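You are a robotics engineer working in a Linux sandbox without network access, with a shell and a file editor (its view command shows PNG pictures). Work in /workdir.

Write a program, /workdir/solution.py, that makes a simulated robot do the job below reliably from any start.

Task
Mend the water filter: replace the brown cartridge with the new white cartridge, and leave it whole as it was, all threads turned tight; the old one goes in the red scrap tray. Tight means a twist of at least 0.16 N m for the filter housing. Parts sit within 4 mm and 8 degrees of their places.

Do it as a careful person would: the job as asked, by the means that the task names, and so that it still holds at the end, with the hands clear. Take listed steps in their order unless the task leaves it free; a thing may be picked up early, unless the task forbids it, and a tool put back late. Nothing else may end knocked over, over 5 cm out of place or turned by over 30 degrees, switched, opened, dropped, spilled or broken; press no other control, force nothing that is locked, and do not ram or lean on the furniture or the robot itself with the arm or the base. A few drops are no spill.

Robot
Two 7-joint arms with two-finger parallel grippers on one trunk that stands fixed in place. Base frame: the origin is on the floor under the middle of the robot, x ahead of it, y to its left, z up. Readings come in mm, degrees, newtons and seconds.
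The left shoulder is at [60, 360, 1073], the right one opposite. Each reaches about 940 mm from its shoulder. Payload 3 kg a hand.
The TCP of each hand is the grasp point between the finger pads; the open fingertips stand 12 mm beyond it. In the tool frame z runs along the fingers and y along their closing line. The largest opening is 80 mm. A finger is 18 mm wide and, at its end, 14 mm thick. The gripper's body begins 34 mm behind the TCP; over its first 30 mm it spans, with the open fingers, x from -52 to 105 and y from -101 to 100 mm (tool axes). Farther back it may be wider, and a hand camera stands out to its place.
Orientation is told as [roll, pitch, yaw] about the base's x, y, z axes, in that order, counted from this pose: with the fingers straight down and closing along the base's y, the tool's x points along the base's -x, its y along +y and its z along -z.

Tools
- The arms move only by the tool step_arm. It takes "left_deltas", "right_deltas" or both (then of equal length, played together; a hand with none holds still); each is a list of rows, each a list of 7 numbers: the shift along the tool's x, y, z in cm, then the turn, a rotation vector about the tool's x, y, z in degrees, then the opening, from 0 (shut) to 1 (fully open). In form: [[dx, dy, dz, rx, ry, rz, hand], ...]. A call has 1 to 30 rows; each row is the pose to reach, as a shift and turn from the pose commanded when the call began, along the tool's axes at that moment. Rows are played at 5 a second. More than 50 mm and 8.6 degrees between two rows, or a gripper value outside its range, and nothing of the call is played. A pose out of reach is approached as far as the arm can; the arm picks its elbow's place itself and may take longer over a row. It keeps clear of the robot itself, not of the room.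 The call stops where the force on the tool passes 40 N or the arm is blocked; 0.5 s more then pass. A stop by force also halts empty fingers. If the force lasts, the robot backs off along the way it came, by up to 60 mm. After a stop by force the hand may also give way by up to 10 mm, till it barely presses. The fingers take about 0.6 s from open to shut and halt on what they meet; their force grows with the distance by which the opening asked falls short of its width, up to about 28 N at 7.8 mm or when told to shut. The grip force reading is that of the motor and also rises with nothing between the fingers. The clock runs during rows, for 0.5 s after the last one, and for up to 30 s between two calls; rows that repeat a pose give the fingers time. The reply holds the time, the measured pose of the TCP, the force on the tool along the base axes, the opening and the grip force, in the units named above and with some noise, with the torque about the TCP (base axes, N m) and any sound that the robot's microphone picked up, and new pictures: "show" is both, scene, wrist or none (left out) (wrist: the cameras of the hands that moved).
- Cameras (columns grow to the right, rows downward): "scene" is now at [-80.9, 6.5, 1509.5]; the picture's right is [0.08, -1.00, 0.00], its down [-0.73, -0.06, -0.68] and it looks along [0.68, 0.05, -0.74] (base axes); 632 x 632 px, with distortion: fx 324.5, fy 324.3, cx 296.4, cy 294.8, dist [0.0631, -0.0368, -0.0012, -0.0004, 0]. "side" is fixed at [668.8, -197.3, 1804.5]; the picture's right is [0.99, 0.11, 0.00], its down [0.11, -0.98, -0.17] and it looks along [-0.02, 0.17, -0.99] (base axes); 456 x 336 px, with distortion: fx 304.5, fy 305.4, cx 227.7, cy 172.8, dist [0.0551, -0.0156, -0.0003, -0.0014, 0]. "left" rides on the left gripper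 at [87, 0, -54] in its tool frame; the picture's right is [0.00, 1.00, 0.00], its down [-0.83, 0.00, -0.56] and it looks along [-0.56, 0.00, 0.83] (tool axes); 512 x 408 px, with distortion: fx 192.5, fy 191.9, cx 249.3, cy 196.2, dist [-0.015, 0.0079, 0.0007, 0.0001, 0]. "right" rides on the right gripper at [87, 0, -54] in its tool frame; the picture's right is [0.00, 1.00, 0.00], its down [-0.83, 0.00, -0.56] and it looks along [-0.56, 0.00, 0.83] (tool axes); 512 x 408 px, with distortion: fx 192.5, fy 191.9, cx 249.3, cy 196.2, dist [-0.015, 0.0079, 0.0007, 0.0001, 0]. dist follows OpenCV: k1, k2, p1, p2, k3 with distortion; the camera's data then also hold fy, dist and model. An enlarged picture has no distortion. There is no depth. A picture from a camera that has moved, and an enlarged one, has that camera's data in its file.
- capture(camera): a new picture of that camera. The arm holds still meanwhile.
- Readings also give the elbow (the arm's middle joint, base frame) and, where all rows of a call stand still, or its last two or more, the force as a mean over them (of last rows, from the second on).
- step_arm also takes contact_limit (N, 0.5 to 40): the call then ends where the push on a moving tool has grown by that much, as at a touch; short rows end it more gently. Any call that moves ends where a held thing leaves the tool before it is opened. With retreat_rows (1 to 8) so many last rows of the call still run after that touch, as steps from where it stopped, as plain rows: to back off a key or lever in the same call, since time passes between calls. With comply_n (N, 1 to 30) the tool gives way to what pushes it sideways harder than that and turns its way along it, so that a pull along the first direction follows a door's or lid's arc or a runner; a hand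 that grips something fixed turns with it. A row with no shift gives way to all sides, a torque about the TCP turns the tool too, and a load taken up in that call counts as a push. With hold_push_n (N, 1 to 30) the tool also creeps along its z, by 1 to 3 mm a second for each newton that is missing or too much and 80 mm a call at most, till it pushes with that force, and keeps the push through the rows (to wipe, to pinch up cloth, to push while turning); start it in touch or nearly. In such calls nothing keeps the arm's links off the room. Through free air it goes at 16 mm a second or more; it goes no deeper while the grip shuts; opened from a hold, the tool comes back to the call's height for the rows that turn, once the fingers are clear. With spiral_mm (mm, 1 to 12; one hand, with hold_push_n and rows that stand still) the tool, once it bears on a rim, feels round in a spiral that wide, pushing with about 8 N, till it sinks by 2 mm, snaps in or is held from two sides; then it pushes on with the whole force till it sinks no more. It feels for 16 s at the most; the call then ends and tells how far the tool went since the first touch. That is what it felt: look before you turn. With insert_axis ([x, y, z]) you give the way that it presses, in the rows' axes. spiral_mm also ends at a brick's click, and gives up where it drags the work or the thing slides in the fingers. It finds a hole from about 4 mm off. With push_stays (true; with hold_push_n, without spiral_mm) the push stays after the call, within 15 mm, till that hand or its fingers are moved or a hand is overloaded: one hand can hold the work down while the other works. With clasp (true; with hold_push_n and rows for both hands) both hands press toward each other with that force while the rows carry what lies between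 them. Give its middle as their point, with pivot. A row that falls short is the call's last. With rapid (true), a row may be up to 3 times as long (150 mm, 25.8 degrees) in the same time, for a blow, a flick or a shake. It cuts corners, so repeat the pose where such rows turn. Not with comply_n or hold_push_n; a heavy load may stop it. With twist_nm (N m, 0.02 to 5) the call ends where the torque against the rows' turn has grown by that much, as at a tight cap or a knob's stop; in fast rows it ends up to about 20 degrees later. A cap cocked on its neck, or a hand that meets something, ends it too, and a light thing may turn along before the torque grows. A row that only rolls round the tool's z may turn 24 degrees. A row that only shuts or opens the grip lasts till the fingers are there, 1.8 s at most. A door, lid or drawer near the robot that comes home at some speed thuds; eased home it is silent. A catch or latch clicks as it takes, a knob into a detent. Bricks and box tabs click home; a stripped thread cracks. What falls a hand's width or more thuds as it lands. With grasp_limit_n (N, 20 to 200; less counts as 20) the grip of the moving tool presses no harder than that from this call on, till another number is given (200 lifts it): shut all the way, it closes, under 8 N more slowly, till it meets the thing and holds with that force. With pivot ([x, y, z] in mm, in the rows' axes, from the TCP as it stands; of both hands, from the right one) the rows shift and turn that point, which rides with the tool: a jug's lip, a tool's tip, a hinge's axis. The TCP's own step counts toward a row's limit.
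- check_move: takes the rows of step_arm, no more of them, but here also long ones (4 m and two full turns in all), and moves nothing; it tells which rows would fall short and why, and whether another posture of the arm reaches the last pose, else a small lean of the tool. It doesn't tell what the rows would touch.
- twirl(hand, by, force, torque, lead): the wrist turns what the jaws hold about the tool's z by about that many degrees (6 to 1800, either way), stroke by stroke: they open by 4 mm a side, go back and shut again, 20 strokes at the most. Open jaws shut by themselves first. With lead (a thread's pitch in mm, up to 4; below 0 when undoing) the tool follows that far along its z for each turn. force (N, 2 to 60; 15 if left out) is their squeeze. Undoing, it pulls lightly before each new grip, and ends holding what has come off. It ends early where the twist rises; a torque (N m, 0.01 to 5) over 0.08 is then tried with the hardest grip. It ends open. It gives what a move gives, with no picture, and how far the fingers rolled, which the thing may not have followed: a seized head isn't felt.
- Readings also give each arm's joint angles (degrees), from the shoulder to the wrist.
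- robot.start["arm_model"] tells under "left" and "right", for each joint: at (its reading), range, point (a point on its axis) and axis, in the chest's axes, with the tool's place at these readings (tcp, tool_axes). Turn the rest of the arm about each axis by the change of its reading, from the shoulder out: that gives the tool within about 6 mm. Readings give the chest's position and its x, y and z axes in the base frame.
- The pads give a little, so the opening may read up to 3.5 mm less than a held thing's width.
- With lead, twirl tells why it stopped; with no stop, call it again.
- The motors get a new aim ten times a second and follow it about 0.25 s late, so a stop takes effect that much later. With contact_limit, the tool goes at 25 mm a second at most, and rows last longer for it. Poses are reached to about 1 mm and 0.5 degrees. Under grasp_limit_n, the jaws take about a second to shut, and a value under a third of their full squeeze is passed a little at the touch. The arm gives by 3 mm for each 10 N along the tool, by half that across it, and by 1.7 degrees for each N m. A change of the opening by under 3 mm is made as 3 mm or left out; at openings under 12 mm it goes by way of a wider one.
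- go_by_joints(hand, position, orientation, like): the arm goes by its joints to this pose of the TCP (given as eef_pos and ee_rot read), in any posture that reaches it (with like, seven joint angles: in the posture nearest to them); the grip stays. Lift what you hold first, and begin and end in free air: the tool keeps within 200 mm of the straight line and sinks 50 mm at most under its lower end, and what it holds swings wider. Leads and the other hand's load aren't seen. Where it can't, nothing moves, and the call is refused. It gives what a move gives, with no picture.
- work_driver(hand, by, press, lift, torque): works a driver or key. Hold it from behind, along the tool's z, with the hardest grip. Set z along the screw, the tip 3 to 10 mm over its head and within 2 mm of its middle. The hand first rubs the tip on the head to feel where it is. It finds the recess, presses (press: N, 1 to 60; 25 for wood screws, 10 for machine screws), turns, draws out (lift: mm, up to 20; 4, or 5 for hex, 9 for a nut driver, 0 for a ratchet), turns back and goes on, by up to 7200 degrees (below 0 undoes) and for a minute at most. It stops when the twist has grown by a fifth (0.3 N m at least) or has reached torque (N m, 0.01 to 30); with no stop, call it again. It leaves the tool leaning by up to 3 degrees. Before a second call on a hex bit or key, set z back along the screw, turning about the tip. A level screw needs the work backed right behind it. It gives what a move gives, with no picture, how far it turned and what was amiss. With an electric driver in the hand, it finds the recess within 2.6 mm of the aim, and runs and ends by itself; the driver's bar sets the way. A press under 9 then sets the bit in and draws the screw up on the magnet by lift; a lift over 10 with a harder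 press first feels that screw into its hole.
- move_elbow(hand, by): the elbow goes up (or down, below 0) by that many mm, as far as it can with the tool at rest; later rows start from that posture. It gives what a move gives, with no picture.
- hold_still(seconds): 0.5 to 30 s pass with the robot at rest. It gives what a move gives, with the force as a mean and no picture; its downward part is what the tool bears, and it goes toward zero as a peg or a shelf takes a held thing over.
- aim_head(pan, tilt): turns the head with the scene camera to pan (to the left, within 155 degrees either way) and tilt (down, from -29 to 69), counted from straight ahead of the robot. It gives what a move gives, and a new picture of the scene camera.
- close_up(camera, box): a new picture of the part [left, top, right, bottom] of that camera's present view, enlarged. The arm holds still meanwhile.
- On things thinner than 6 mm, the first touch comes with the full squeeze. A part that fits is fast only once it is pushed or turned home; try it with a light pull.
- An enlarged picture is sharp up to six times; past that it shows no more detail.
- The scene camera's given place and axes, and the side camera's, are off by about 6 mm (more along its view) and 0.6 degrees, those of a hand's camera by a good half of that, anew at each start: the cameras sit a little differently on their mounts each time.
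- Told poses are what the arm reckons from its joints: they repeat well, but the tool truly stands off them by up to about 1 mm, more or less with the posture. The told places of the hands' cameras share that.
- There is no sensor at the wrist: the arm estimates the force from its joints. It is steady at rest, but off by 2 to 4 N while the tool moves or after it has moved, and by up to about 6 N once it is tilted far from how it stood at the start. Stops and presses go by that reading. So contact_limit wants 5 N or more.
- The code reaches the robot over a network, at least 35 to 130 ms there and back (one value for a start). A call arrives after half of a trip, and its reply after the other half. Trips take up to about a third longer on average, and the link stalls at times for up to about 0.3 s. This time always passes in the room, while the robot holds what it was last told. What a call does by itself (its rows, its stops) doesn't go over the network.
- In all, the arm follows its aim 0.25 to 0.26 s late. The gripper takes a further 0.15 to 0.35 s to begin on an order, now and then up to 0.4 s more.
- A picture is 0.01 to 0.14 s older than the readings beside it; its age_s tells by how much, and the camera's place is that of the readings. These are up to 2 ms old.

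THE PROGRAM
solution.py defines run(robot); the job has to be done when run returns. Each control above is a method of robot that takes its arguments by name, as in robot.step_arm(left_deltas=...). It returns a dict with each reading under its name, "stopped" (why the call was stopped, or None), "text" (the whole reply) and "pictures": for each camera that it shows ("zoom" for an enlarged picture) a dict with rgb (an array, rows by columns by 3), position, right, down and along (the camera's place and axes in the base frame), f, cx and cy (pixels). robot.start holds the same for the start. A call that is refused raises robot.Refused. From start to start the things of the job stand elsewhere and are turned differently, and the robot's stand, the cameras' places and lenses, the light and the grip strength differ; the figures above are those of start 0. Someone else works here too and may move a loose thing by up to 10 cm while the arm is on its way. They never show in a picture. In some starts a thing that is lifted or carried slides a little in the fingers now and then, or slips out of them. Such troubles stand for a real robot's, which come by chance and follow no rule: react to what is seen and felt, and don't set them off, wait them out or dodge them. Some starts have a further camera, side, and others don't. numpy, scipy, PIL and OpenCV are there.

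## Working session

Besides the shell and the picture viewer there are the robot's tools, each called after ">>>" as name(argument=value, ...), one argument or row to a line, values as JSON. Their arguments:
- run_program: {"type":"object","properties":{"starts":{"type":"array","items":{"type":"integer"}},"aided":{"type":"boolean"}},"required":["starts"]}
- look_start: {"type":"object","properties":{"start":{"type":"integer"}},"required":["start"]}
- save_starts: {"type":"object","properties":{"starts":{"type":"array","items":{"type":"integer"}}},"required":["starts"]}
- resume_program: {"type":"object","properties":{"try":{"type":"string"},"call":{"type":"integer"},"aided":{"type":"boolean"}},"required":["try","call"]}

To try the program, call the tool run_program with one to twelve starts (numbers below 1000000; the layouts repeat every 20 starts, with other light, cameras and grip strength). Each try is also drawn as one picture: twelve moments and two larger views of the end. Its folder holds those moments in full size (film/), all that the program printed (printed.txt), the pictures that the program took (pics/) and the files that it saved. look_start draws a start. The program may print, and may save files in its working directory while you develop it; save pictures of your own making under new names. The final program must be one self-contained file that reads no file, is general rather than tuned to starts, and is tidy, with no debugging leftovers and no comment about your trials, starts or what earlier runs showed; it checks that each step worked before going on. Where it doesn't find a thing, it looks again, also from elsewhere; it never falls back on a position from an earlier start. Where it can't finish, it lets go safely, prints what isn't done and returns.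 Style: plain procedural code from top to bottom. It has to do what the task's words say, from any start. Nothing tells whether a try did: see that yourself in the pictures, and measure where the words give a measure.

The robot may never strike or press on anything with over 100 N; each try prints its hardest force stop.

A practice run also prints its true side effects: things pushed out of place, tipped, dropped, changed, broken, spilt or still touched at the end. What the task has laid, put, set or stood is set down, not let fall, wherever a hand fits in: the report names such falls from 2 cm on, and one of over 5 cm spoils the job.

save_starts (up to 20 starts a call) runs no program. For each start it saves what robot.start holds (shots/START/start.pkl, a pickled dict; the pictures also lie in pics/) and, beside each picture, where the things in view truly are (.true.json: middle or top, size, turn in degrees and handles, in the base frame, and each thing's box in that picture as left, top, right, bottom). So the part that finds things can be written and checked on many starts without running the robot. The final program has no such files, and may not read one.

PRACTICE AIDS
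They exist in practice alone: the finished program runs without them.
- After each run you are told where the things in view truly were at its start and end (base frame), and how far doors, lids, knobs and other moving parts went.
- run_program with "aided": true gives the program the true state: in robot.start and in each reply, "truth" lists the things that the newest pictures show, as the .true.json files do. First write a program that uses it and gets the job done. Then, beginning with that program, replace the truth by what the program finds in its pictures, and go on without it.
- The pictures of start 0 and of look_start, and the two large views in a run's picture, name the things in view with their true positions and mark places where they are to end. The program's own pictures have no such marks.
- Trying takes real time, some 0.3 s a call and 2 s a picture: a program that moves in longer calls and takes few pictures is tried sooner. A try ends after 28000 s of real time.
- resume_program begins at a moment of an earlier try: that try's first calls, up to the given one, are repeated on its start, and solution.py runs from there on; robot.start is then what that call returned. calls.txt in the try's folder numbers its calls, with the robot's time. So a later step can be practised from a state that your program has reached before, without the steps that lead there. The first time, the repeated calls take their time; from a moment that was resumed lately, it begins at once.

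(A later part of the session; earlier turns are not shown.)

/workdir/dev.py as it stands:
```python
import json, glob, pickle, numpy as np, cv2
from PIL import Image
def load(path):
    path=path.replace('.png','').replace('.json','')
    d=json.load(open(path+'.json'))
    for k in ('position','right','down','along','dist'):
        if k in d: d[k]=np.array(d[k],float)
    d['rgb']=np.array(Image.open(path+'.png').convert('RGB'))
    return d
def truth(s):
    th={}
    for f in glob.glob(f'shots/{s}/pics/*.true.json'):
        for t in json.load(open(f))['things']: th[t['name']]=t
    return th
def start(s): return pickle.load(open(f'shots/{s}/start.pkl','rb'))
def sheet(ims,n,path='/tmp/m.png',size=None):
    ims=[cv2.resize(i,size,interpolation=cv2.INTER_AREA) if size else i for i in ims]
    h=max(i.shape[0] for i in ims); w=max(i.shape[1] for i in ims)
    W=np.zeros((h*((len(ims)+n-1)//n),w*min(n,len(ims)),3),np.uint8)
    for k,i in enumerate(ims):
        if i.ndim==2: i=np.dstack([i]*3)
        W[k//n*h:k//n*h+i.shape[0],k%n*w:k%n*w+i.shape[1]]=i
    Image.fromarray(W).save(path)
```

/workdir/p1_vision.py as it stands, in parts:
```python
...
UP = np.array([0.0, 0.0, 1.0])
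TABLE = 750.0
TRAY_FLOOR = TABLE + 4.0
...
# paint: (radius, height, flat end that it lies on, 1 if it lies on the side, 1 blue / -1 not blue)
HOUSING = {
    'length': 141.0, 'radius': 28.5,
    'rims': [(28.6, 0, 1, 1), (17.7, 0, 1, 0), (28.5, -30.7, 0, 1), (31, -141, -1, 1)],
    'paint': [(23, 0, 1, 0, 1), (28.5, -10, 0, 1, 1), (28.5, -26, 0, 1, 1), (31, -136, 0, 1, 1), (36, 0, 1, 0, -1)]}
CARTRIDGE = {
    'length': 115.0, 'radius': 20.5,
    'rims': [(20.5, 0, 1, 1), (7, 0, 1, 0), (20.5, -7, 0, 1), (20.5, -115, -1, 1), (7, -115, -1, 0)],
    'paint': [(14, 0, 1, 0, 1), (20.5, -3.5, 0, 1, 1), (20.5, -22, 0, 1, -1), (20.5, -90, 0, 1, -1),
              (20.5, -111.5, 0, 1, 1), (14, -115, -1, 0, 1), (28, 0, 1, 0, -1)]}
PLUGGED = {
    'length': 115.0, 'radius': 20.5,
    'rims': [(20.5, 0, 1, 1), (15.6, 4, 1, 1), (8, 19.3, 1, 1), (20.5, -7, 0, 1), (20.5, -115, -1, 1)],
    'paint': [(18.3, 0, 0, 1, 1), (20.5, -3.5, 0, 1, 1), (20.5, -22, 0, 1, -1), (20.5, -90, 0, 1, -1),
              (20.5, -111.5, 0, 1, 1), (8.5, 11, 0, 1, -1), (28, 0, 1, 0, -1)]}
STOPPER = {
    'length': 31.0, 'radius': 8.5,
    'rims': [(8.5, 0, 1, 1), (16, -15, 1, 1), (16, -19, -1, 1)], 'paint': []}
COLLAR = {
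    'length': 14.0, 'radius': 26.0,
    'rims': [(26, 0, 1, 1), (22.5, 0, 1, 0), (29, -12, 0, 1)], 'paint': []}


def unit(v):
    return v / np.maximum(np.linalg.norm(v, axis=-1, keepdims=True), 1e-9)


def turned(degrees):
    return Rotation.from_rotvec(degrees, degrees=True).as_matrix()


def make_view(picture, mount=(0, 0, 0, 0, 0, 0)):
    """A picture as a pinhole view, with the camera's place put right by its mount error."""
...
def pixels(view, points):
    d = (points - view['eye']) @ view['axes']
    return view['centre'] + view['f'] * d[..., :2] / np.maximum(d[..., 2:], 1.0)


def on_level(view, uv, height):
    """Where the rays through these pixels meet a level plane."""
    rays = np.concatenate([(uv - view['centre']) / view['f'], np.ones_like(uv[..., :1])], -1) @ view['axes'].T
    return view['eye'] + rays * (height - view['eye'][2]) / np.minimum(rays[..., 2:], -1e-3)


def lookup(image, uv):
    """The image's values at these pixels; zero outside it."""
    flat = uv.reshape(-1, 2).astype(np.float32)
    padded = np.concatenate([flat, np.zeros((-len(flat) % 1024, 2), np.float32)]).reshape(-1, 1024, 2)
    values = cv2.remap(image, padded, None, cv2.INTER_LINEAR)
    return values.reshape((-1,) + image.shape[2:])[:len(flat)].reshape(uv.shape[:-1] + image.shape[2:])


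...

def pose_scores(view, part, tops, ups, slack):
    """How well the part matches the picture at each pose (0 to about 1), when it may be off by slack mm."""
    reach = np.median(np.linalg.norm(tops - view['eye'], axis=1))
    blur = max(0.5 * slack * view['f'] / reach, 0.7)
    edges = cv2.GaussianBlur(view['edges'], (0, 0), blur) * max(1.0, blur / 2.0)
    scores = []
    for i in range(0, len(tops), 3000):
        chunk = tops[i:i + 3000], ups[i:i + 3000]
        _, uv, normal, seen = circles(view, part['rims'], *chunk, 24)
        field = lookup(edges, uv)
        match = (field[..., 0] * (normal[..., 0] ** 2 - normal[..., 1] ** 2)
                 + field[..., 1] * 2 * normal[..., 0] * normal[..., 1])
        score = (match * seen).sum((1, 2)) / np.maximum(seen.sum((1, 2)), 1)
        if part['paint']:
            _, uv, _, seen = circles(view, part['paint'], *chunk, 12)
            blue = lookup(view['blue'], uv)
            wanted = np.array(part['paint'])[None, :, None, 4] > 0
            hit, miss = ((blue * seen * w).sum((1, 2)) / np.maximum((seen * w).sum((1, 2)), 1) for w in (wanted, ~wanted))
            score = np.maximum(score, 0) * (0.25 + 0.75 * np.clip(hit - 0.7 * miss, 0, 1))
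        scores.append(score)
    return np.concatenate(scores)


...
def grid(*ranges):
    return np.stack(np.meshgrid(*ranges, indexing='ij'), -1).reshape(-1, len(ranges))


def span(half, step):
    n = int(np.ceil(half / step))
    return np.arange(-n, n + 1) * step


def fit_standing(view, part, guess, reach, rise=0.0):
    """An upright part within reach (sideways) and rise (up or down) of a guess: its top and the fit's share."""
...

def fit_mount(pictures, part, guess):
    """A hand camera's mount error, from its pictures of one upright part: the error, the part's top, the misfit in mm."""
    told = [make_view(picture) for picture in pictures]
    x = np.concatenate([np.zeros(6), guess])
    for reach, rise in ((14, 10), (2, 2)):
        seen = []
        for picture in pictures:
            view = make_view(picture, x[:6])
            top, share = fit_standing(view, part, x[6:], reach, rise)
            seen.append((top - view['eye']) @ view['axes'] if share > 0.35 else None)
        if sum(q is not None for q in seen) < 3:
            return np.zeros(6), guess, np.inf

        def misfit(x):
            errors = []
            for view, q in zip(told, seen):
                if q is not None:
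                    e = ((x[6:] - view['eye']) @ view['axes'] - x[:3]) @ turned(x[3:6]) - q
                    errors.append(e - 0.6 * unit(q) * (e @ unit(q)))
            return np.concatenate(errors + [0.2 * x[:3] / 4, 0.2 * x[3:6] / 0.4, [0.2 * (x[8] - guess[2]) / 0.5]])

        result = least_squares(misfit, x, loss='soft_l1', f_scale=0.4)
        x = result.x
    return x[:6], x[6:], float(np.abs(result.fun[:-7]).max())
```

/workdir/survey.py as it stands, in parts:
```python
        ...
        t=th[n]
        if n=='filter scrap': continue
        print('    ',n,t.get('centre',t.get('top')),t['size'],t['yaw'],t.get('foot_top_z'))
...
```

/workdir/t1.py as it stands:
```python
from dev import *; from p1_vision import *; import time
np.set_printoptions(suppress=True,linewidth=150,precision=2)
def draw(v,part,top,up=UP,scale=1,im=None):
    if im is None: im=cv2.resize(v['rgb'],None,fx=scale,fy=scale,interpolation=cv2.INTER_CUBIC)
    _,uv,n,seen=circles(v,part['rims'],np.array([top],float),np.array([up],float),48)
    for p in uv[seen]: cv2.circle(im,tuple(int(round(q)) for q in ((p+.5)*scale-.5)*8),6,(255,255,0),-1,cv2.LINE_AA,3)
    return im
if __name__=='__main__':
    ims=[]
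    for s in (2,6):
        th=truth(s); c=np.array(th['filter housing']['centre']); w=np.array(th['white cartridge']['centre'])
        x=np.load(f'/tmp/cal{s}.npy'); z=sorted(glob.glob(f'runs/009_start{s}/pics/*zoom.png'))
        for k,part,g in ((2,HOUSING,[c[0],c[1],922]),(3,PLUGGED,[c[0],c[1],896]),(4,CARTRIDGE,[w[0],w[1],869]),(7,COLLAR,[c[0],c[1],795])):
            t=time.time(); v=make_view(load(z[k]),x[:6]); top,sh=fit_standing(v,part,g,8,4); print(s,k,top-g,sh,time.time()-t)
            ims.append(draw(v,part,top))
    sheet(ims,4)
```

View /tmp/m.png

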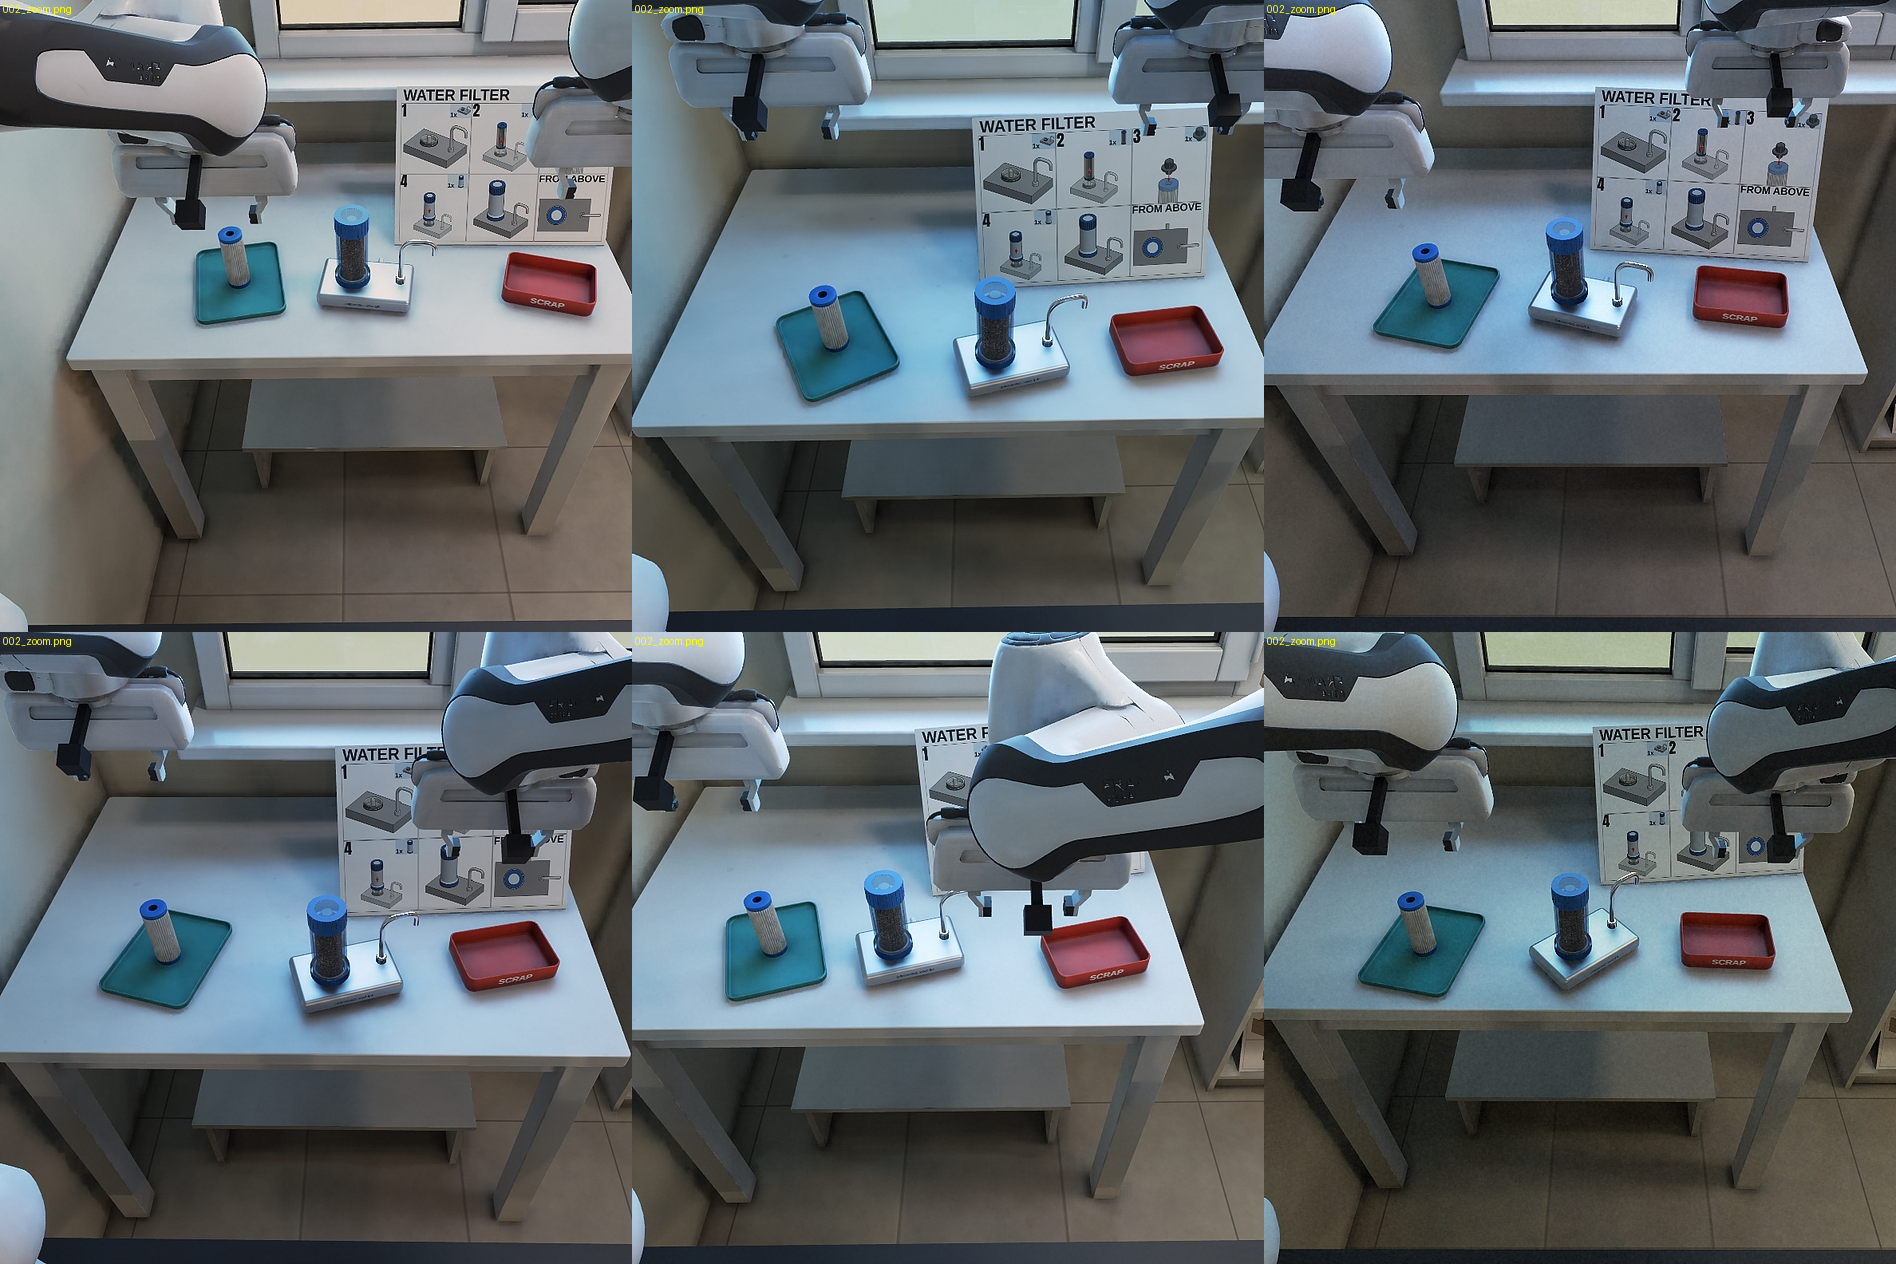

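```bash
cd /workdir; python - <<'EOF'
s=open('p1_vision.py').read()
a=s.index("HOUSING = {"); b=s.index("def unit(")
s=s[:a]+'''HOUSING = {
    'length': 141.0, 'radius': 31.0, 'width': 56.0, 'depth': 24.0,
    'rims': [(28.6, 0, 1, 1), (17.7, 0, 1, 0), (28.5, -30.7, 0, 1), (31, -141, -1, 1)],
    'paint': [(23, 0, 1, 0, 1), (28.5, -10, 0, 1, 1), (28.5, -26, 0, 1, 1), (31, -136, 0, 1, 1), (36, 0, 1, 0, -1)]}
CARTRIDGE = {
    'length': 115.0, 'radius': 20.5, 'width': 41.5, 'depth': 24.0,
    'rims': [(20.5, 0, 1, 1), (7, 0, 1, 0), (20.5, -7.5, 0, 1), (20.5, -115, -1, 1), (7, -115, -1, 0)],
    'paint': [(14, 0, 1, 0, 1), (20.5, -3.5, 0, 1, 1), (20.5, -22, 0, 1, -1), (20.5, -90, 0, 1, -1),
              (20.5, -111.5, 0, 1, 1), (14, -115, -1, 0, 1), (28, 0, 1, 0, -1)]}
PLUGGED = {
    'length': 115.0, 'radius': 20.5, 'width': 41.5, 'depth': 11.0,
    'rims': [(20.5, 0, 1, 1), (15.6, 4, 1, 1), (8, 19.3, 1, 1), (20.5, -7.5, 0, 1), (20.5, -115, -1, 1)],
    'paint': [(18.3, 0, 0, 1, 1), (20.5, -3.5, 0, 1, 1), (20.5, -22, 0, 1, -1), (20.5, -90, 0, 1, -1),
              (20.5, -111.5, 0, 1, 1), (8.5, 11, 0, 1, -1), (28, 0, 1, 0, -1)]}
STOPPER = {
    'length': 31.3, 'radius': 15.6, 'width': 17.0, 'depth': 1.5,
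    'rims': [(8, 0, 1, 1), (15.6, -15.3, 1, 1), (15.6, -19.3, -1, 1)], 'paint': []}
COLLAR = {
    'length': 14.0, 'radius': 28.5,
    'rims': [(28.5, -0.3, 0, 1), (27.9, 5.5, 0, 1), (26.8, 13.5, 0, 1), (22.7, 12, 0, 1)], 'paint': []}


'''+s[b:]
s+='''

def search_standing(view, part, centre, half):
    """The best match for an upright part within a level rectangle round a guess of its top: the top and its score."""
    tops = centre + grid(span(half[0], 5), span(half[1], 5), [0])
    scores = pose_scores(view, part, tops, np.tile(UP, (len(tops), 1)), 5)
    return tops[scores.argmax()], scores.max()


def find_red_tray(view):
    """The middle of the red tray's floor and the direction of its long side, or None."""
    red = ((view['tint'][..., 0] > 0.35) & (view['logs'][..., 0] > 3.2)).astype(np.uint8)
    count, labels, stats, _ = cv2.connectedComponentsWithStats(cv2.morphologyEx(red, cv2.MORPH_OPEN, np.ones((3, 3))))
    for label in 1 + np.argsort(-stats[1:, cv2.CC_STAT_AREA])[:4]:
        uv = np.argwhere(labels == label)[:, ::-1].astype(float)
        box = cv2.boxPoints(cv2.minAreaRect(on_level(view, uv, TABLE + 25)[:, :2].astype(np.float32)))
        short, long = sorted((box[1] - box[0], box[2] - box[1]), key=np.linalg.norm)
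        if 90 < np.linalg.norm(short) < 160 and 140 < np.linalg.norm(long) < 210:
            return np.append(box.mean(0), TRAY_FLOOR), np.append(unit(long), 0)
    return None


def bare_table(view, near):
    """Points of the table top, how far each lies from the nearest thing or edge, and from the table's sides."""
    xs, ys = np.arange(250, 1000, 4.0), np.arange(-640, 760, 4.0)
    points = grid(xs, ys, [TABLE]).reshape(len(xs), len(ys), 3)
    logs = lookup(view['logs'], pixels(view, points))
    slope = np.hypot(*(np.linalg.norm(g, axis=2) for g in np.gradient(logs, axis=(0, 1))))
    tint = lookup(view['tint'], pixels(view, points))
    plain = (slope < 0.03 + 2 * view['grain']) & (logs.min(2) > 1) & (np.abs(tint).max(2) < 0.35)
    room = 4 * cv2.distanceTransform(np.pad(plain, 1).astype(np.uint8), cv2.DIST_L2, 5)[1:-1, 1:-1]
    _, labels = cv2.connectedComponents((room > 14).astype(np.uint8))
    close = np.linalg.norm(points[..., :2] - near[:2], axis=2) < 200
    top = labels == 1 + np.bincount(labels[close], minlength=2)[1:].argmax()
    sides = points[top][:, 1].min(), points[top][:, 1].max()
    return points[top], room[top], np.minimum(points[top][:, 1] - sides[0], sides[1] - points[top][:, 1]) + 14
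'''
open('p1_vision.py','w').write(s)
EOF
cat > t5.py <<'EOF'
from t1 import *
ims=[]
cases=[(s-20,load(glob.glob(f'runs/011_start{s}/pics/*zoom.png')[0])) for s in range(20,30)]+[(s,start(s)['pictures']['scene']) for s in range(10,20)]
for s,p in cases:
    th=truth(s); v=make_view(p); out=[]; T={}
    for name,part,z in (('filter housing',HOUSING,922),('white cartridge',CARTRIDGE,869)):
        t=time.time()
        tops=np.array([620,60,z])+grid(span(300,5),span(560,5),[0]); sc=pose_scores(v,part,tops,np.tile(UP,(len(tops),1)),5)
        c=np.array(th[name]['centre'][:2]); d=np.linalg.norm(tops[:,:2]-c,axis=1); T[name]=tops[sc.argmax()]
        out.append('%s %.2f false %.2f (%.1fs)'%(tops[sc.argmax()][:2]-c,sc.max(),sc[d>40].max(),time.time()-t))
    r=find_red_tray(v); c=np.array(th['filter scrap']['centre'] if 'centre' in th['filter scrap'] else th['filter scrap']['top'])
    P,room,side=bare_table(v,(T['filter housing']+T['white cartridge'])/2)
    dist=lambda q: np.linalg.norm(P[:,:2]-q[:2],axis=1)
    m=np.min([room-31-15,side-130,dist(T['filter housing'])-140,dist(T['white cartridge'])-140,750-dist(np.array([60,360.]))],axis=0)
    k=(np.minimum(m,25)-0.02*dist(T['filter housing'])).argmax()
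    print(s,*out,'red',None if r is None else (r[0]-c)[:2],'park',P[k][:2],'%.0f'%m[k],'side %.0f'%side[k])
    im=v['rgb'].copy()
    for q in pixels(v,P): im[int(q[1]),int(q[0])]=(255,255,0)
    a=np.linspace(0,6.28,40)
    for q in pixels(v,P[k]+31*np.c_[np.cos(a),np.sin(a),0*a]): cv2.circle(im,(int(q[0]),int(q[1])),1,(255,0,0),-1)
    ims.append(im[100:460] if v['f']>450 else cv2.resize(im[170:370,130:480],(632,360)))
sheet(ims,4,size=(500,285))
EOF
python t5.py
```

```text
0 [-6. -3.] 0.40 false 0.13 (0.7s) [-6. -1.] 0.57 false 0.24 (0.9s) red [-16.79   4.15] park [758. 140.] 16 side 146
1 [-22. -10.] 0.35 false 0.13 (0.8s) [-24.  -9.] 0.58 false 0.26 (0.9s) red [-18.45  -5.51] park [ 610. -144.] 2 side 354
2 [-18.   5.] 0.52 false 0.14 (0.7s) [-21.   6.] 0.56 false 0.22 (0.9s) red [-25.85   8.44] park [606. 328.] 25 side 170
3 [16.  3.] 0.41 false 0.12 (0.7s) [16.  2.] 0.60 false 0.23 (0.8s) red [ 9.57 -0.83] park [ 642. -100.] 4 side 342
4 [ 4. -3.] 0.54 false 0.16 (0.7s) [-3. -4.] 0.60 false 0.23 (0.9s) red [ 6.37 -3.92] park [762. 180.] 24 side 154
5 [1. 4.] 0.46 false 0.12 (0.7s) [-3.  5.] 0.63 false 0.28 (1.0s) red [-7.82 -0.11] park [578. -76.] 10 side 318
6 [  8. -12.] 0.48 false 0.16 (0.7s) [  7. -14.] 0.62 false 0.25 (0.8s) red [ -0.63 -16.83] park [754. 168.] 26 side 406
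7 [ 8. 16.] 0.57 false 0.15 (0.6s) [ 5. 21.] 0.60 false 0.21 (0.8s) red [5.76 9.95] park [550. -28.] 21 side 306
8 [-8. -6.] 0.50 false 0.11 (0.6s) [-5. -6.] 0.54 false 0.23 (0.9s) red [-10.87  -6.84] park [766. 148.] 12 side 150
9 [-13.  15.] 0.40 false 0.14 (0.7s) [-15.  10.] 0.60 false 0.19 (0.9s) red [-25.12  19.15] park [770. 200.] 19 side 150
10 [12. -4.] 0.52 false 0.15 (0.8s) [13. -7.] 0.51 false 0.26 (0.8s) red [ 3.69 -9.48] park [682. 128.] 28 side 158
11 [11.  5.] 0.31 false 0.15 (0.6s) [7. 4.] 0.41 false 0.26 (0.8s) red [1.56 5.04] park [726. 356.] 6 side 138
12 [ 7. -2.] 0.42 false 0.15 (0.7s) [12.  4.] 0.52 false 0.30 (1.0s) red [ 0.36 -0.96] park [770. 180.] 18 side 418
13 [13.  7.] 0.47 false 0.19 (0.6s) [13.  9.] 0.47 false 0.31 (0.9s) red [ 9.84 10.52] park [598. 456.] 12 side 146
14 [2. 1.] 0.38 false 0.14 (0.6s) [-7.  0.] 0.43 false 0.24 (0.8s) red [-4.66  4.48] park [634. 188.] 11 side 402
15 [-7.  5.] 0.50 false 0.16 (0.7s) [-10.   0.] 0.52 false 0.32 (0.9s) red [-10.47   3.81] park [774. 216.] 22 side 314
16 [10.  3.] 0.42 false 0.17 (0.7s) [8. 7.] 0.46 false 0.26 (0.9s) red [ 4.96 -6.42] park [754. 192.] 25 side 158
17 [ 6. 13.] 0.36 false 0.18 (0.8s) [ 5. 13.] 0.43 false 0.27 (1.0s) red [-3.    9.38] park [ 634. -104.] 10 side 330
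18 [19. -1.] 0.46 false 0.14 (0.8s) [21. -4.] 0.46 false 0.25 (0.8s) red [10.58 -7.09] park [790. 392.] 18 side 150
19 [ 8. 10.] 0.48 false 0.16 (0.6s) [ 4. 14.] 0.52 false 0.31 (0.9s) red [-3.91  4.51] park [734. 476.] 0 side 130
```

View /tmp/m.png

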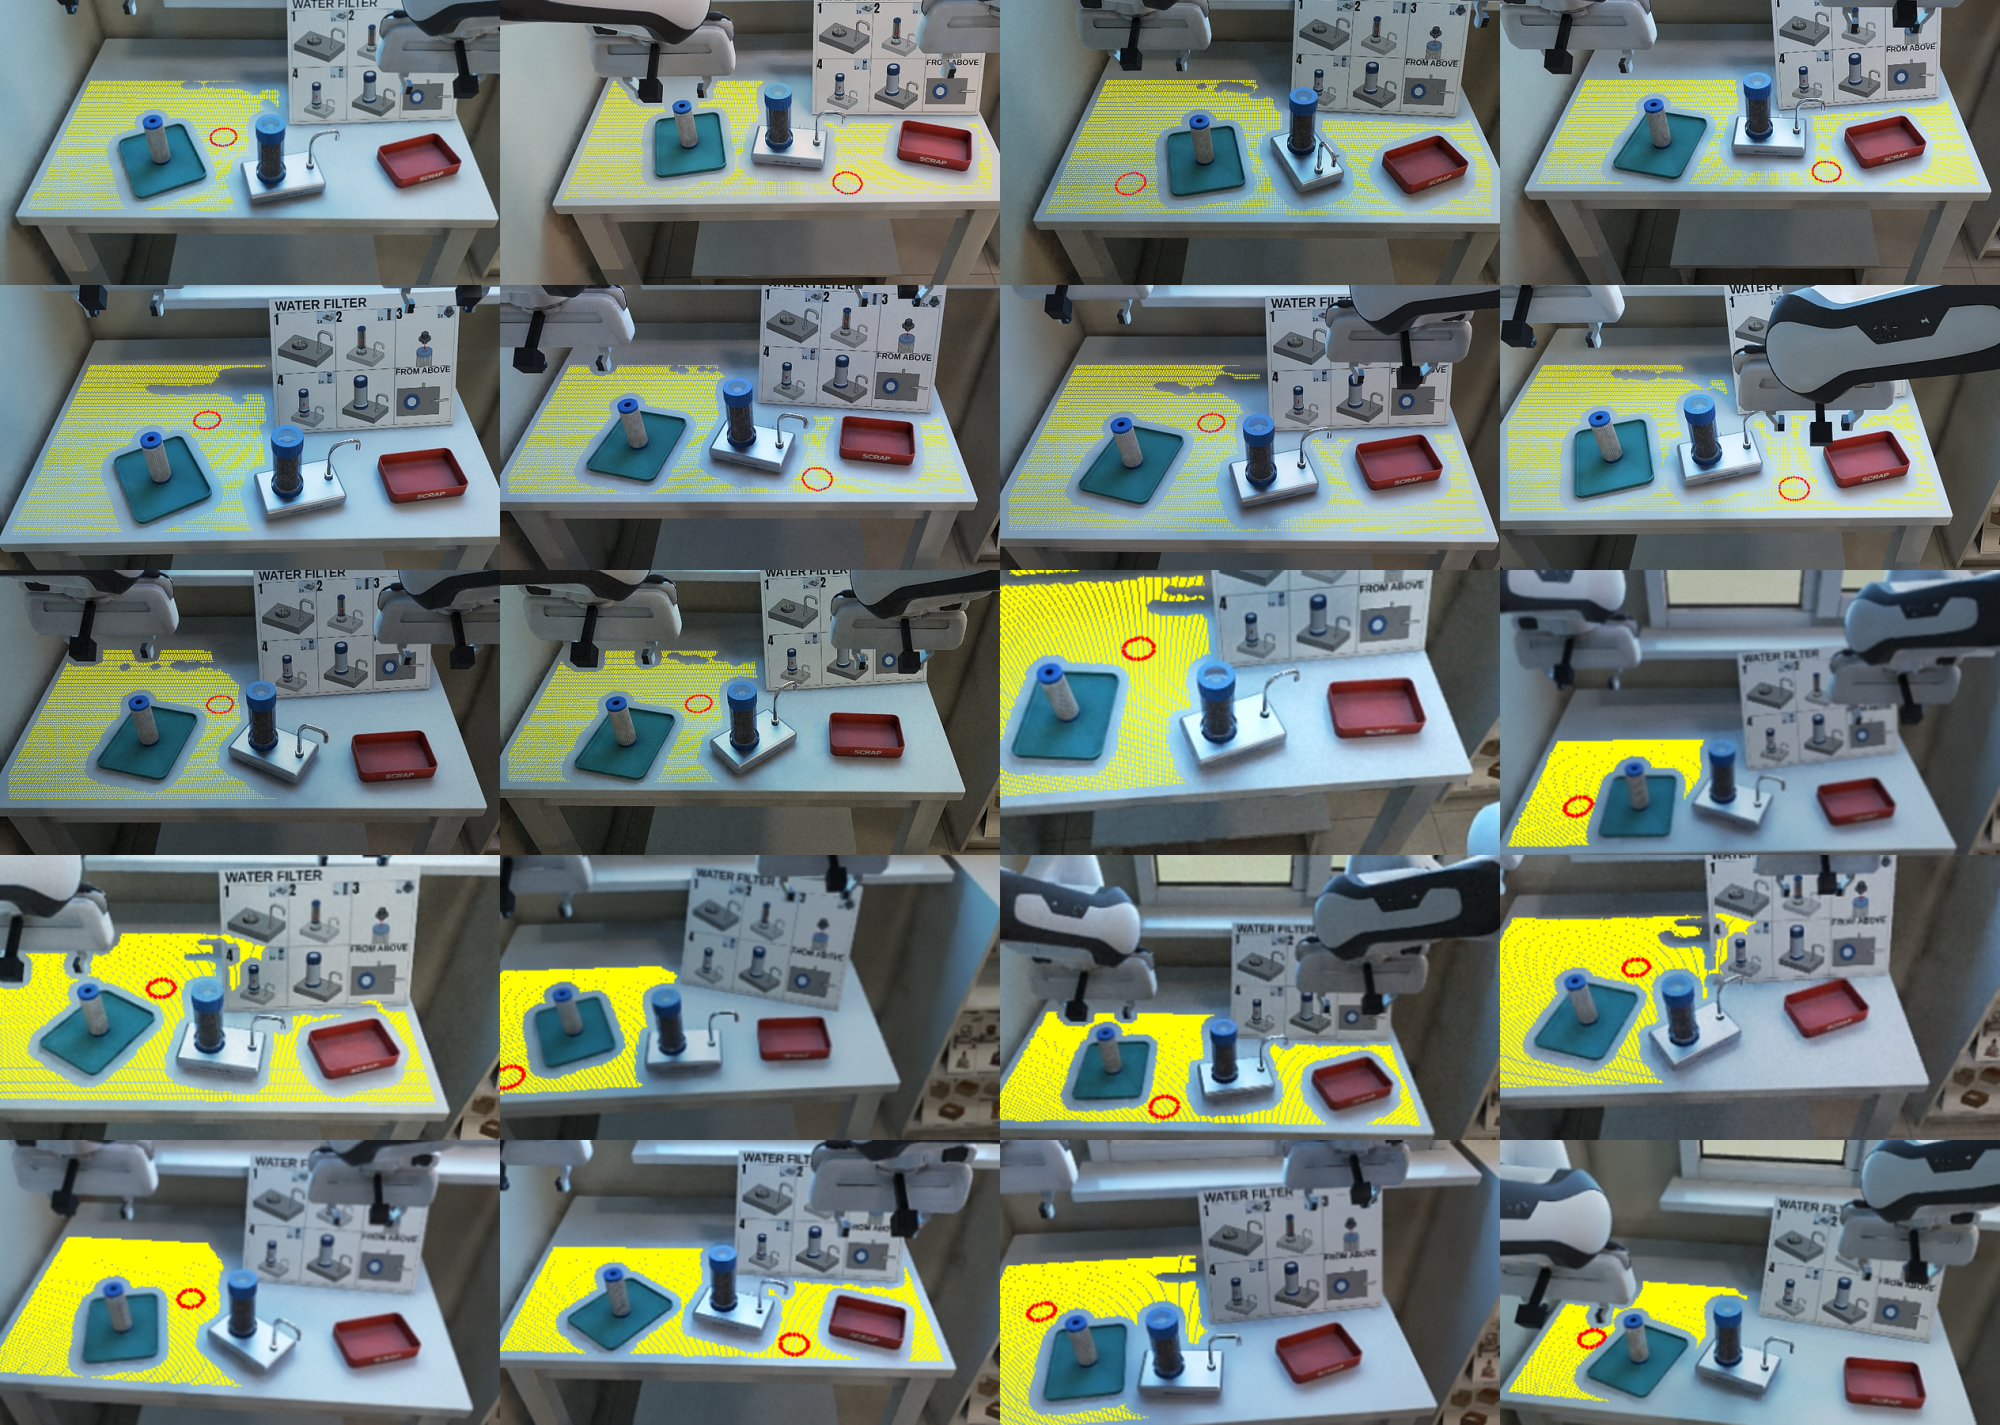

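```bash
cd /workdir; cat > /tmp/a.py <<'EOF'
import sys; sys.path.insert(0,'/workdir')
from dev import *
np.set_printoptions(suppress=True,linewidth=150,precision=0)
for s in range(20):
    th=truth(s); c=np.array(th['filter housing']['centre'][:2]); w=np.array(th['white cartridge']['centre'][:2])
    l=th.get('water filter leaflet')
    if l is None: print(s,'none',c,w-c); continue
    a=np.radians(l['yaw']); u=np.array([np.cos(a),np.sin(a)]); n=np.array([-np.sin(a),np.cos(a)]); m=np.array(l['centre'][:2])
    print(s,c,w-c,l['size'],'left foot corner',m-u*l['size'][0]/2-n*l['size'][1]/2-c,'left back',m-u*l['size'][0]/2+n*l['size'][1]/2-c)
print(l or truth(4)['water filter leaflet']); print(truth(4)['water filter base']); print(truth(4)['filter scrap'])
EOF
python /tmp/a.py
```

```text
0 none [616.  23.] [ 70. 253.]
1 [732.  15.] [ 22. 214.] [420.0, 193.0, 265.0] left foot corner [124. -84.] left back [317. -88.]
2 none [713. -50.] [-17. 219.]
3 none [729.  52.] [-15. 226.]
4 [526.  -7.] [ 52. 266.] [420.0, 193.0, 265.0] left foot corner [175.  23.] left back [368.  36.]
5 none [674.  86.] [  9. 234.]
6 [557.  57.] [ 56. 282.] [420.0, 193.0, 265.0] left foot corner [158. -11.] left back [350.  -1.]
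7 [612. 144.] [ 23. 210.] [420.0, 193.0, 265.0] left foot corner [157. -56.] left back [347. -25.]
8 [623.  46.] [ 27. 255.] [420.0, 193.0, 265.0] left foot corner [167.  12.] left back [359.  29.]
9 none [633.  65.] [ 22. 265.]
10 [428. -16.] [ 79. 278.] [420.0, 193.0, 265.0] left foot corner [169.  -9.] left back [362.  -3.]
11 none [714.  10.] [ -1. 196.]
12 [563.  57.] [ 55. 239.] [420.0, 193.0, 265.0] left foot corner [114. -25.] left back [307. -12.]
13 none [632.  93.] [ 90. 238.]
14 none [713.  54.] [ 44. 276.]
15 [537.  85.] [ 78. 215.] [420.0, 193.0, 265.0] left foot corner [180. -57.] left back [373. -51.]
16 [625.  57.] [ 12. 271.] [420.0, 193.0, 265.0] left foot corner [195.  14.] left back [387.   4.]
17 none [729.  47.] [ -9. 240.]
18 [541.  81.] [ 58. 178.] [420.0, 193.0, 265.0] left foot corner [147. -89.] left back [340. -76.]
19 [677. 120.] [ -1. 206.] [420.0, 193.0, 265.0] left foot corner [190. -53.] left back [381. -76.]
{'name': 'water filter leaflet', 'centre': [937.0, -153.0, 883.0], 'size': [420.0, 193.0, 265.0], 'yaw': -97.0, 'tilt': 0, 'foot_top_z': [750.0, 1015.0], 'box': [-26, 251, 176, 375]}
{'name': 'water filter base', 'centre': [545.0, -48.0, 815.0], 'size': [209.0, 127.0, 130.0], 'yaw': -76.0, 'tilt': 0, 'foot_top_z': [750.0, 880.0], 'box': [44, 97, 173, 165]}
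{'name': 'filter scrap', 'top': [561.0, -287.0, 754.0], 'size': [154.0, 104.0], 'yaw': -82.0}
```

```bash
cd /workdir; cat > t6.py <<'EOF'
from t1 import *
def base_lines():
    plate=[(-60,-55,0),(100,-55,0),(100,55,0),(-60,55,0),(-60,-55,0)]
    tap=[(82,0,12),(82,0,70),(92,0,90),(113,0,96),(134,0,90),(144,0,70)]
    return [np.array(l,float) for l in (plate,tap)]
def find_tap(view, axis):
    corners=np.array([(-60,-55,0),(100,-55,0),(100,55,0),(-60,55,0),(82,0,12),(82,0,80)],float)
    ends=corners[[(0,1),(1,2),(2,3),(3,0),(4,5)]]
    share=np.linspace(0.1,0.9,14)[:,None,None]
    outline=(ends[:,0]*(1-share)+ends[:,1]*share); along=unit(ends[:,1]-ends[:,0])
    edges=cv2.GaussianBlur(view['edges'],(0,0),1.5)
    scores=[]
    for yaw in range(0,360,2):
        R=turned([0,0,yaw]); P=axis+outline@R.T; uv=pixels(view,P); t=unit(pixels(view,P+along@R.T)-uv)
        f=lookup(edges,uv); scores.append(-(f[...,0]*(t[...,0]**2-t[...,1]**2)+f[...,1]*2*t[...,0]*t[...,1]).mean())
    return np.array(scores)
ims=[]
cases=[(s-20,load(glob.glob(f'runs/011_start{s}/pics/*zoom.png')[0])) for s in range(20,30)]+[(s,start(s)['pictures']['scene']) for s in range(10,20)]
for s,p in cases:
    th=truth(s); v=make_view(p); c=np.array(th['filter housing']['centre'][:2])
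    top,sc=search_standing(v,HOUSING,np.r_[c,922],(40,40)); top,sh=fit_standing(v,HOUSING,top,4)
    sc=find_tap(v,np.r_[top[:2],781]); y=sc.argmax()*2; d=np.abs((np.arange(180)*2-y+180)%360-180)
    print(s,y-360,th['water filter base']['yaw'],'%.2f %.2f'%(sc.max(),sc[d>20].max()))
    if s<6:
        im=cv2.resize(v['rgb'],None,fx=3,fy=3,interpolation=cv2.INTER_CUBIC)
        for l in base_lines():
            uv=pixels(v,np.r_[top[:2],781]+l@turned([0,0,th['water filter base']['yaw']]).T)
            cv2.polylines(im,[np.int32((uv+.5)*3)],False,(255,255,0),1)
        u=np.int32(pixels(v,np.r_[top[:2],800])*3); ims.append(im[u[1]-220:u[1]+200,u[0]-180:u[0]+340])
sheet(ims,3)
EOF
python t6.py
```

```text
0 -76 -76.0 0.58 0.35
1 -96 -98.0 0.39 0.32
2 -158 -156.0 0.39 0.23
3 -92 -93.0 0.40 0.27
4 -78 -76.0 0.54 0.40
5 -16 -107.0 0.37 0.35
6 -76 -73.0 0.54 0.36
7 -76 -74.0 0.50 0.24
8 -118 -119.0 0.39 0.28
9 -50 -50.0 0.52 0.30
10 -76 -73.0 0.50 0.35
11 -114 -113.0 0.42 0.37
12 -100 -100.0 0.45 0.35
13 -90 -90.0 0.48 0.29
14 -78 -78.0 0.48 0.32
15 -58 -58.0 0.42 0.35
16 -126 -127.0 0.32 0.24
17 -18 -107.0 0.43 0.38
18 -96 -96.0 0.45 0.31
19 -106 -106.0 0.39 0.37
```

View /tmp/m.png

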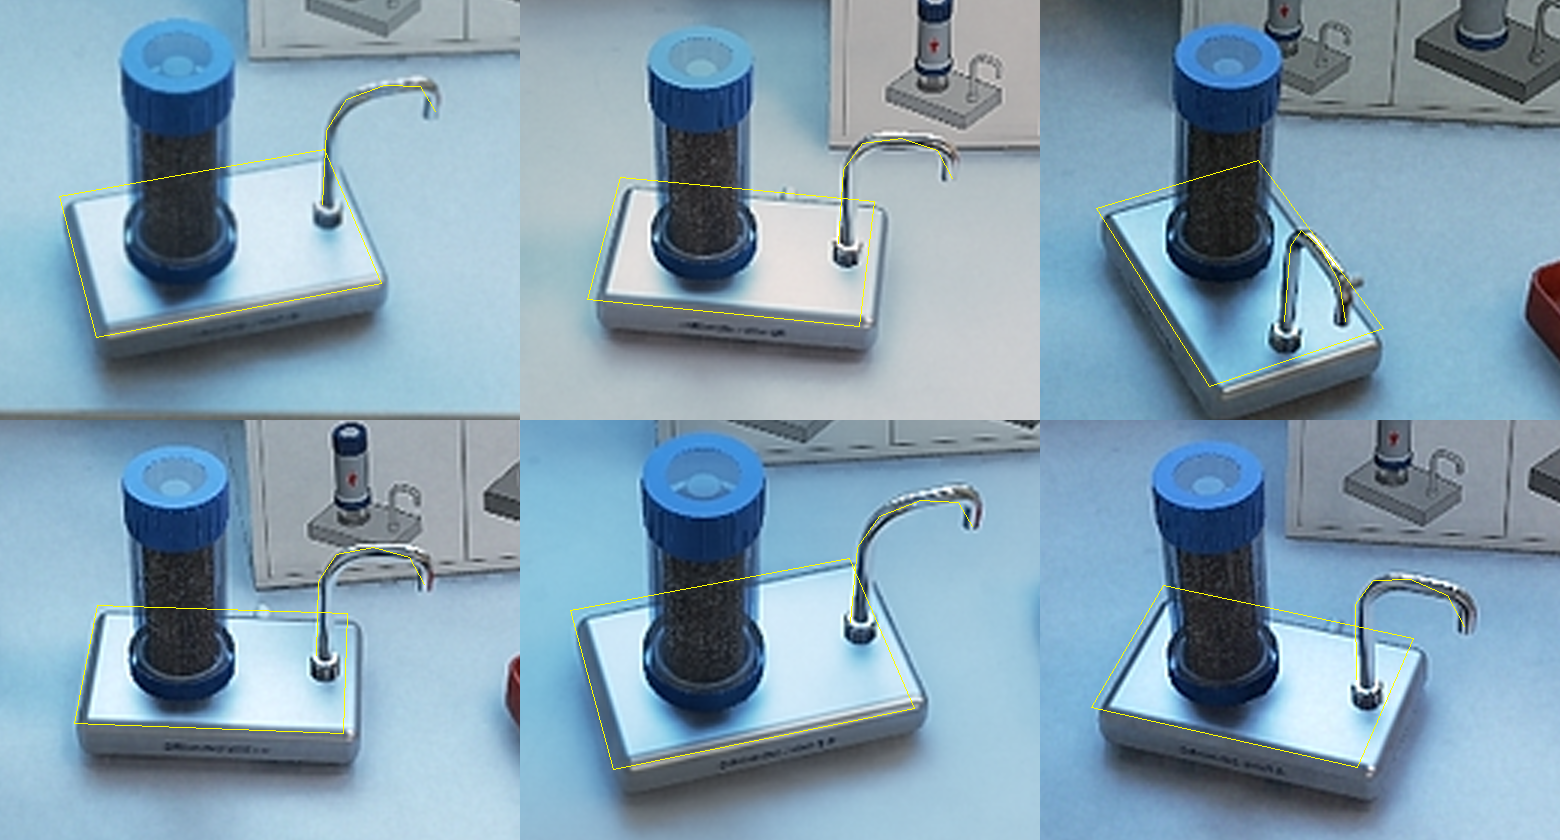

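```bash
cd /workdir; cat >> p1_vision.py <<'EOF'


def find_tap(view, seat):
    """The direction in which the tap stands from the filter's seat, by the outline of the base and the tap's bend."""
    lines = [np.array(line, float) for line in (BASE_OUTLINE, TAP_OUTLINE)]
    starts, steps = np.vstack([line[:-1] for line in lines]), np.vstack([np.diff(line, axis=0) for line in lines])
    outline = starts + np.linspace(0.1, 0.9, 12)[:, None, None] * steps
    edges = cv2.GaussianBlur(view['edges'], (0, 0), 3 * view['f'] / np.linalg.norm(seat - view['eye']))
    turns, scores = [turned([0, 0, yaw]) for yaw in range(0, 360, 2)], []
    for turn in turns:
        uv = pixels(view, seat + outline @ turn.T)
        normal = unit(pixels(view, seat + (outline + unit(steps)) @ turn.T) - uv)[..., ::-1] * (1, -1)
        scores.append(edge_match(edges, uv, normal).mean())
    return turns[int(np.argmax(scores))][:, 0], np.array(scores)
EOF
python - <<'EOF'
s=open('/workdir/p1_vision.py').read()
s=s.replace('''

def unit(v):''','''# Outlines from the filter's seat, x toward the tap.
BASE_OUTLINE = [(-57, -55, -3), (105, -55, -3), (105, 55, -3), (-57, 55, -3), (-57, -55, -3)]
TAP_OUTLINE = [(85, 0, 8), (85, 0, 40), (85, 0, 70), (94, 0, 89), (115, 0, 96), (136, 0, 89), (145, 0, 70)]


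def unit(v):''',1)
s=s.replace('''def pose_scores(''','''def edge_match(edges, uv, normal):
    """1 where a clear edge runs across this direction, -1 where one runs along it, 0 where there is none."""
    field = lookup(edges, uv)
    return field[..., 0] * (normal[..., 0] ** 2 - normal[..., 1] ** 2) + field[..., 1] * 2 * normal[..., 0] * normal[..., 1]


def pose_scores(''',1)
s=s.replace('''        field = lookup(edges, uv)
        match = (field[..., 0] * (normal[..., 0] ** 2 - normal[..., 1] ** 2)
                 + field[..., 1] * 2 * normal[..., 0] * normal[..., 1])
        score = (match * seen)''','''        score = (edge_match(edges, uv, normal) * seen)''')
open('/workdir/p1_vision.py','w').write(s)
EOF
cat > t6.py <<'EOF'
from t1 import *
cases=[(s-20,load(glob.glob(f'runs/011_start{s}/pics/*zoom.png')[0])) for s in range(20,30)]+[(s,start(s)['pictures']['scene']) for s in range(10,20)]
for s,p in cases:
    th=truth(s); v=make_view(p); c=np.array(th['filter housing']['centre'][:2])
    top,sc=search_standing(v,HOUSING,np.r_[c,922],(40,40)); top,sh=fit_standing(v,HOUSING,top,4)
    _,sc=find_tap(v,np.r_[top[:2],781]); y=sc.argmax()*2; d=np.abs((np.arange(180)*2-y+180)%360-180)
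    print(s,y-360-th['water filter base']['yaw'],'%.2f %.2f'%(sc.max(),sc[d>20].max()),end=' | ')
EOF
python t6.py; sed -i 's/    return turns\[int(np.argmax(scores))\]\[:, 0\], np.array(scores)/    return turns[int(np.argmax(scores))][:, 0]/' p1_vision.py
```

```text
0 0.0 0.59 0.26 | 1 0.0 0.55 0.17 | 2 -2.0 0.53 0.22 | 3 1.0 0.53 0.32 | 4 0.0 0.59 0.30 | 5 1.0 0.58 0.30 | 6 -1.0 0.59 0.26 | 7 -4.0 0.56 0.21 | 8 1.0 0.59 0.29 | 9 0.0 0.50 0.24 | 10 1.0 0.50 0.28 | 11 -5.0 0.47 0.36 | 12 -4.0 0.51 0.36 | 13 2.0 0.56 0.26 | 14 0.0 0.44 0.29 | 15 -2.0 0.39 0.29 | 16 -1.0 0.50 0.31 | 17 -5.0 0.47 0.39 | 18 -2.0 0.58 0.35 | 19 0.0 0.57 0.23 | 
```

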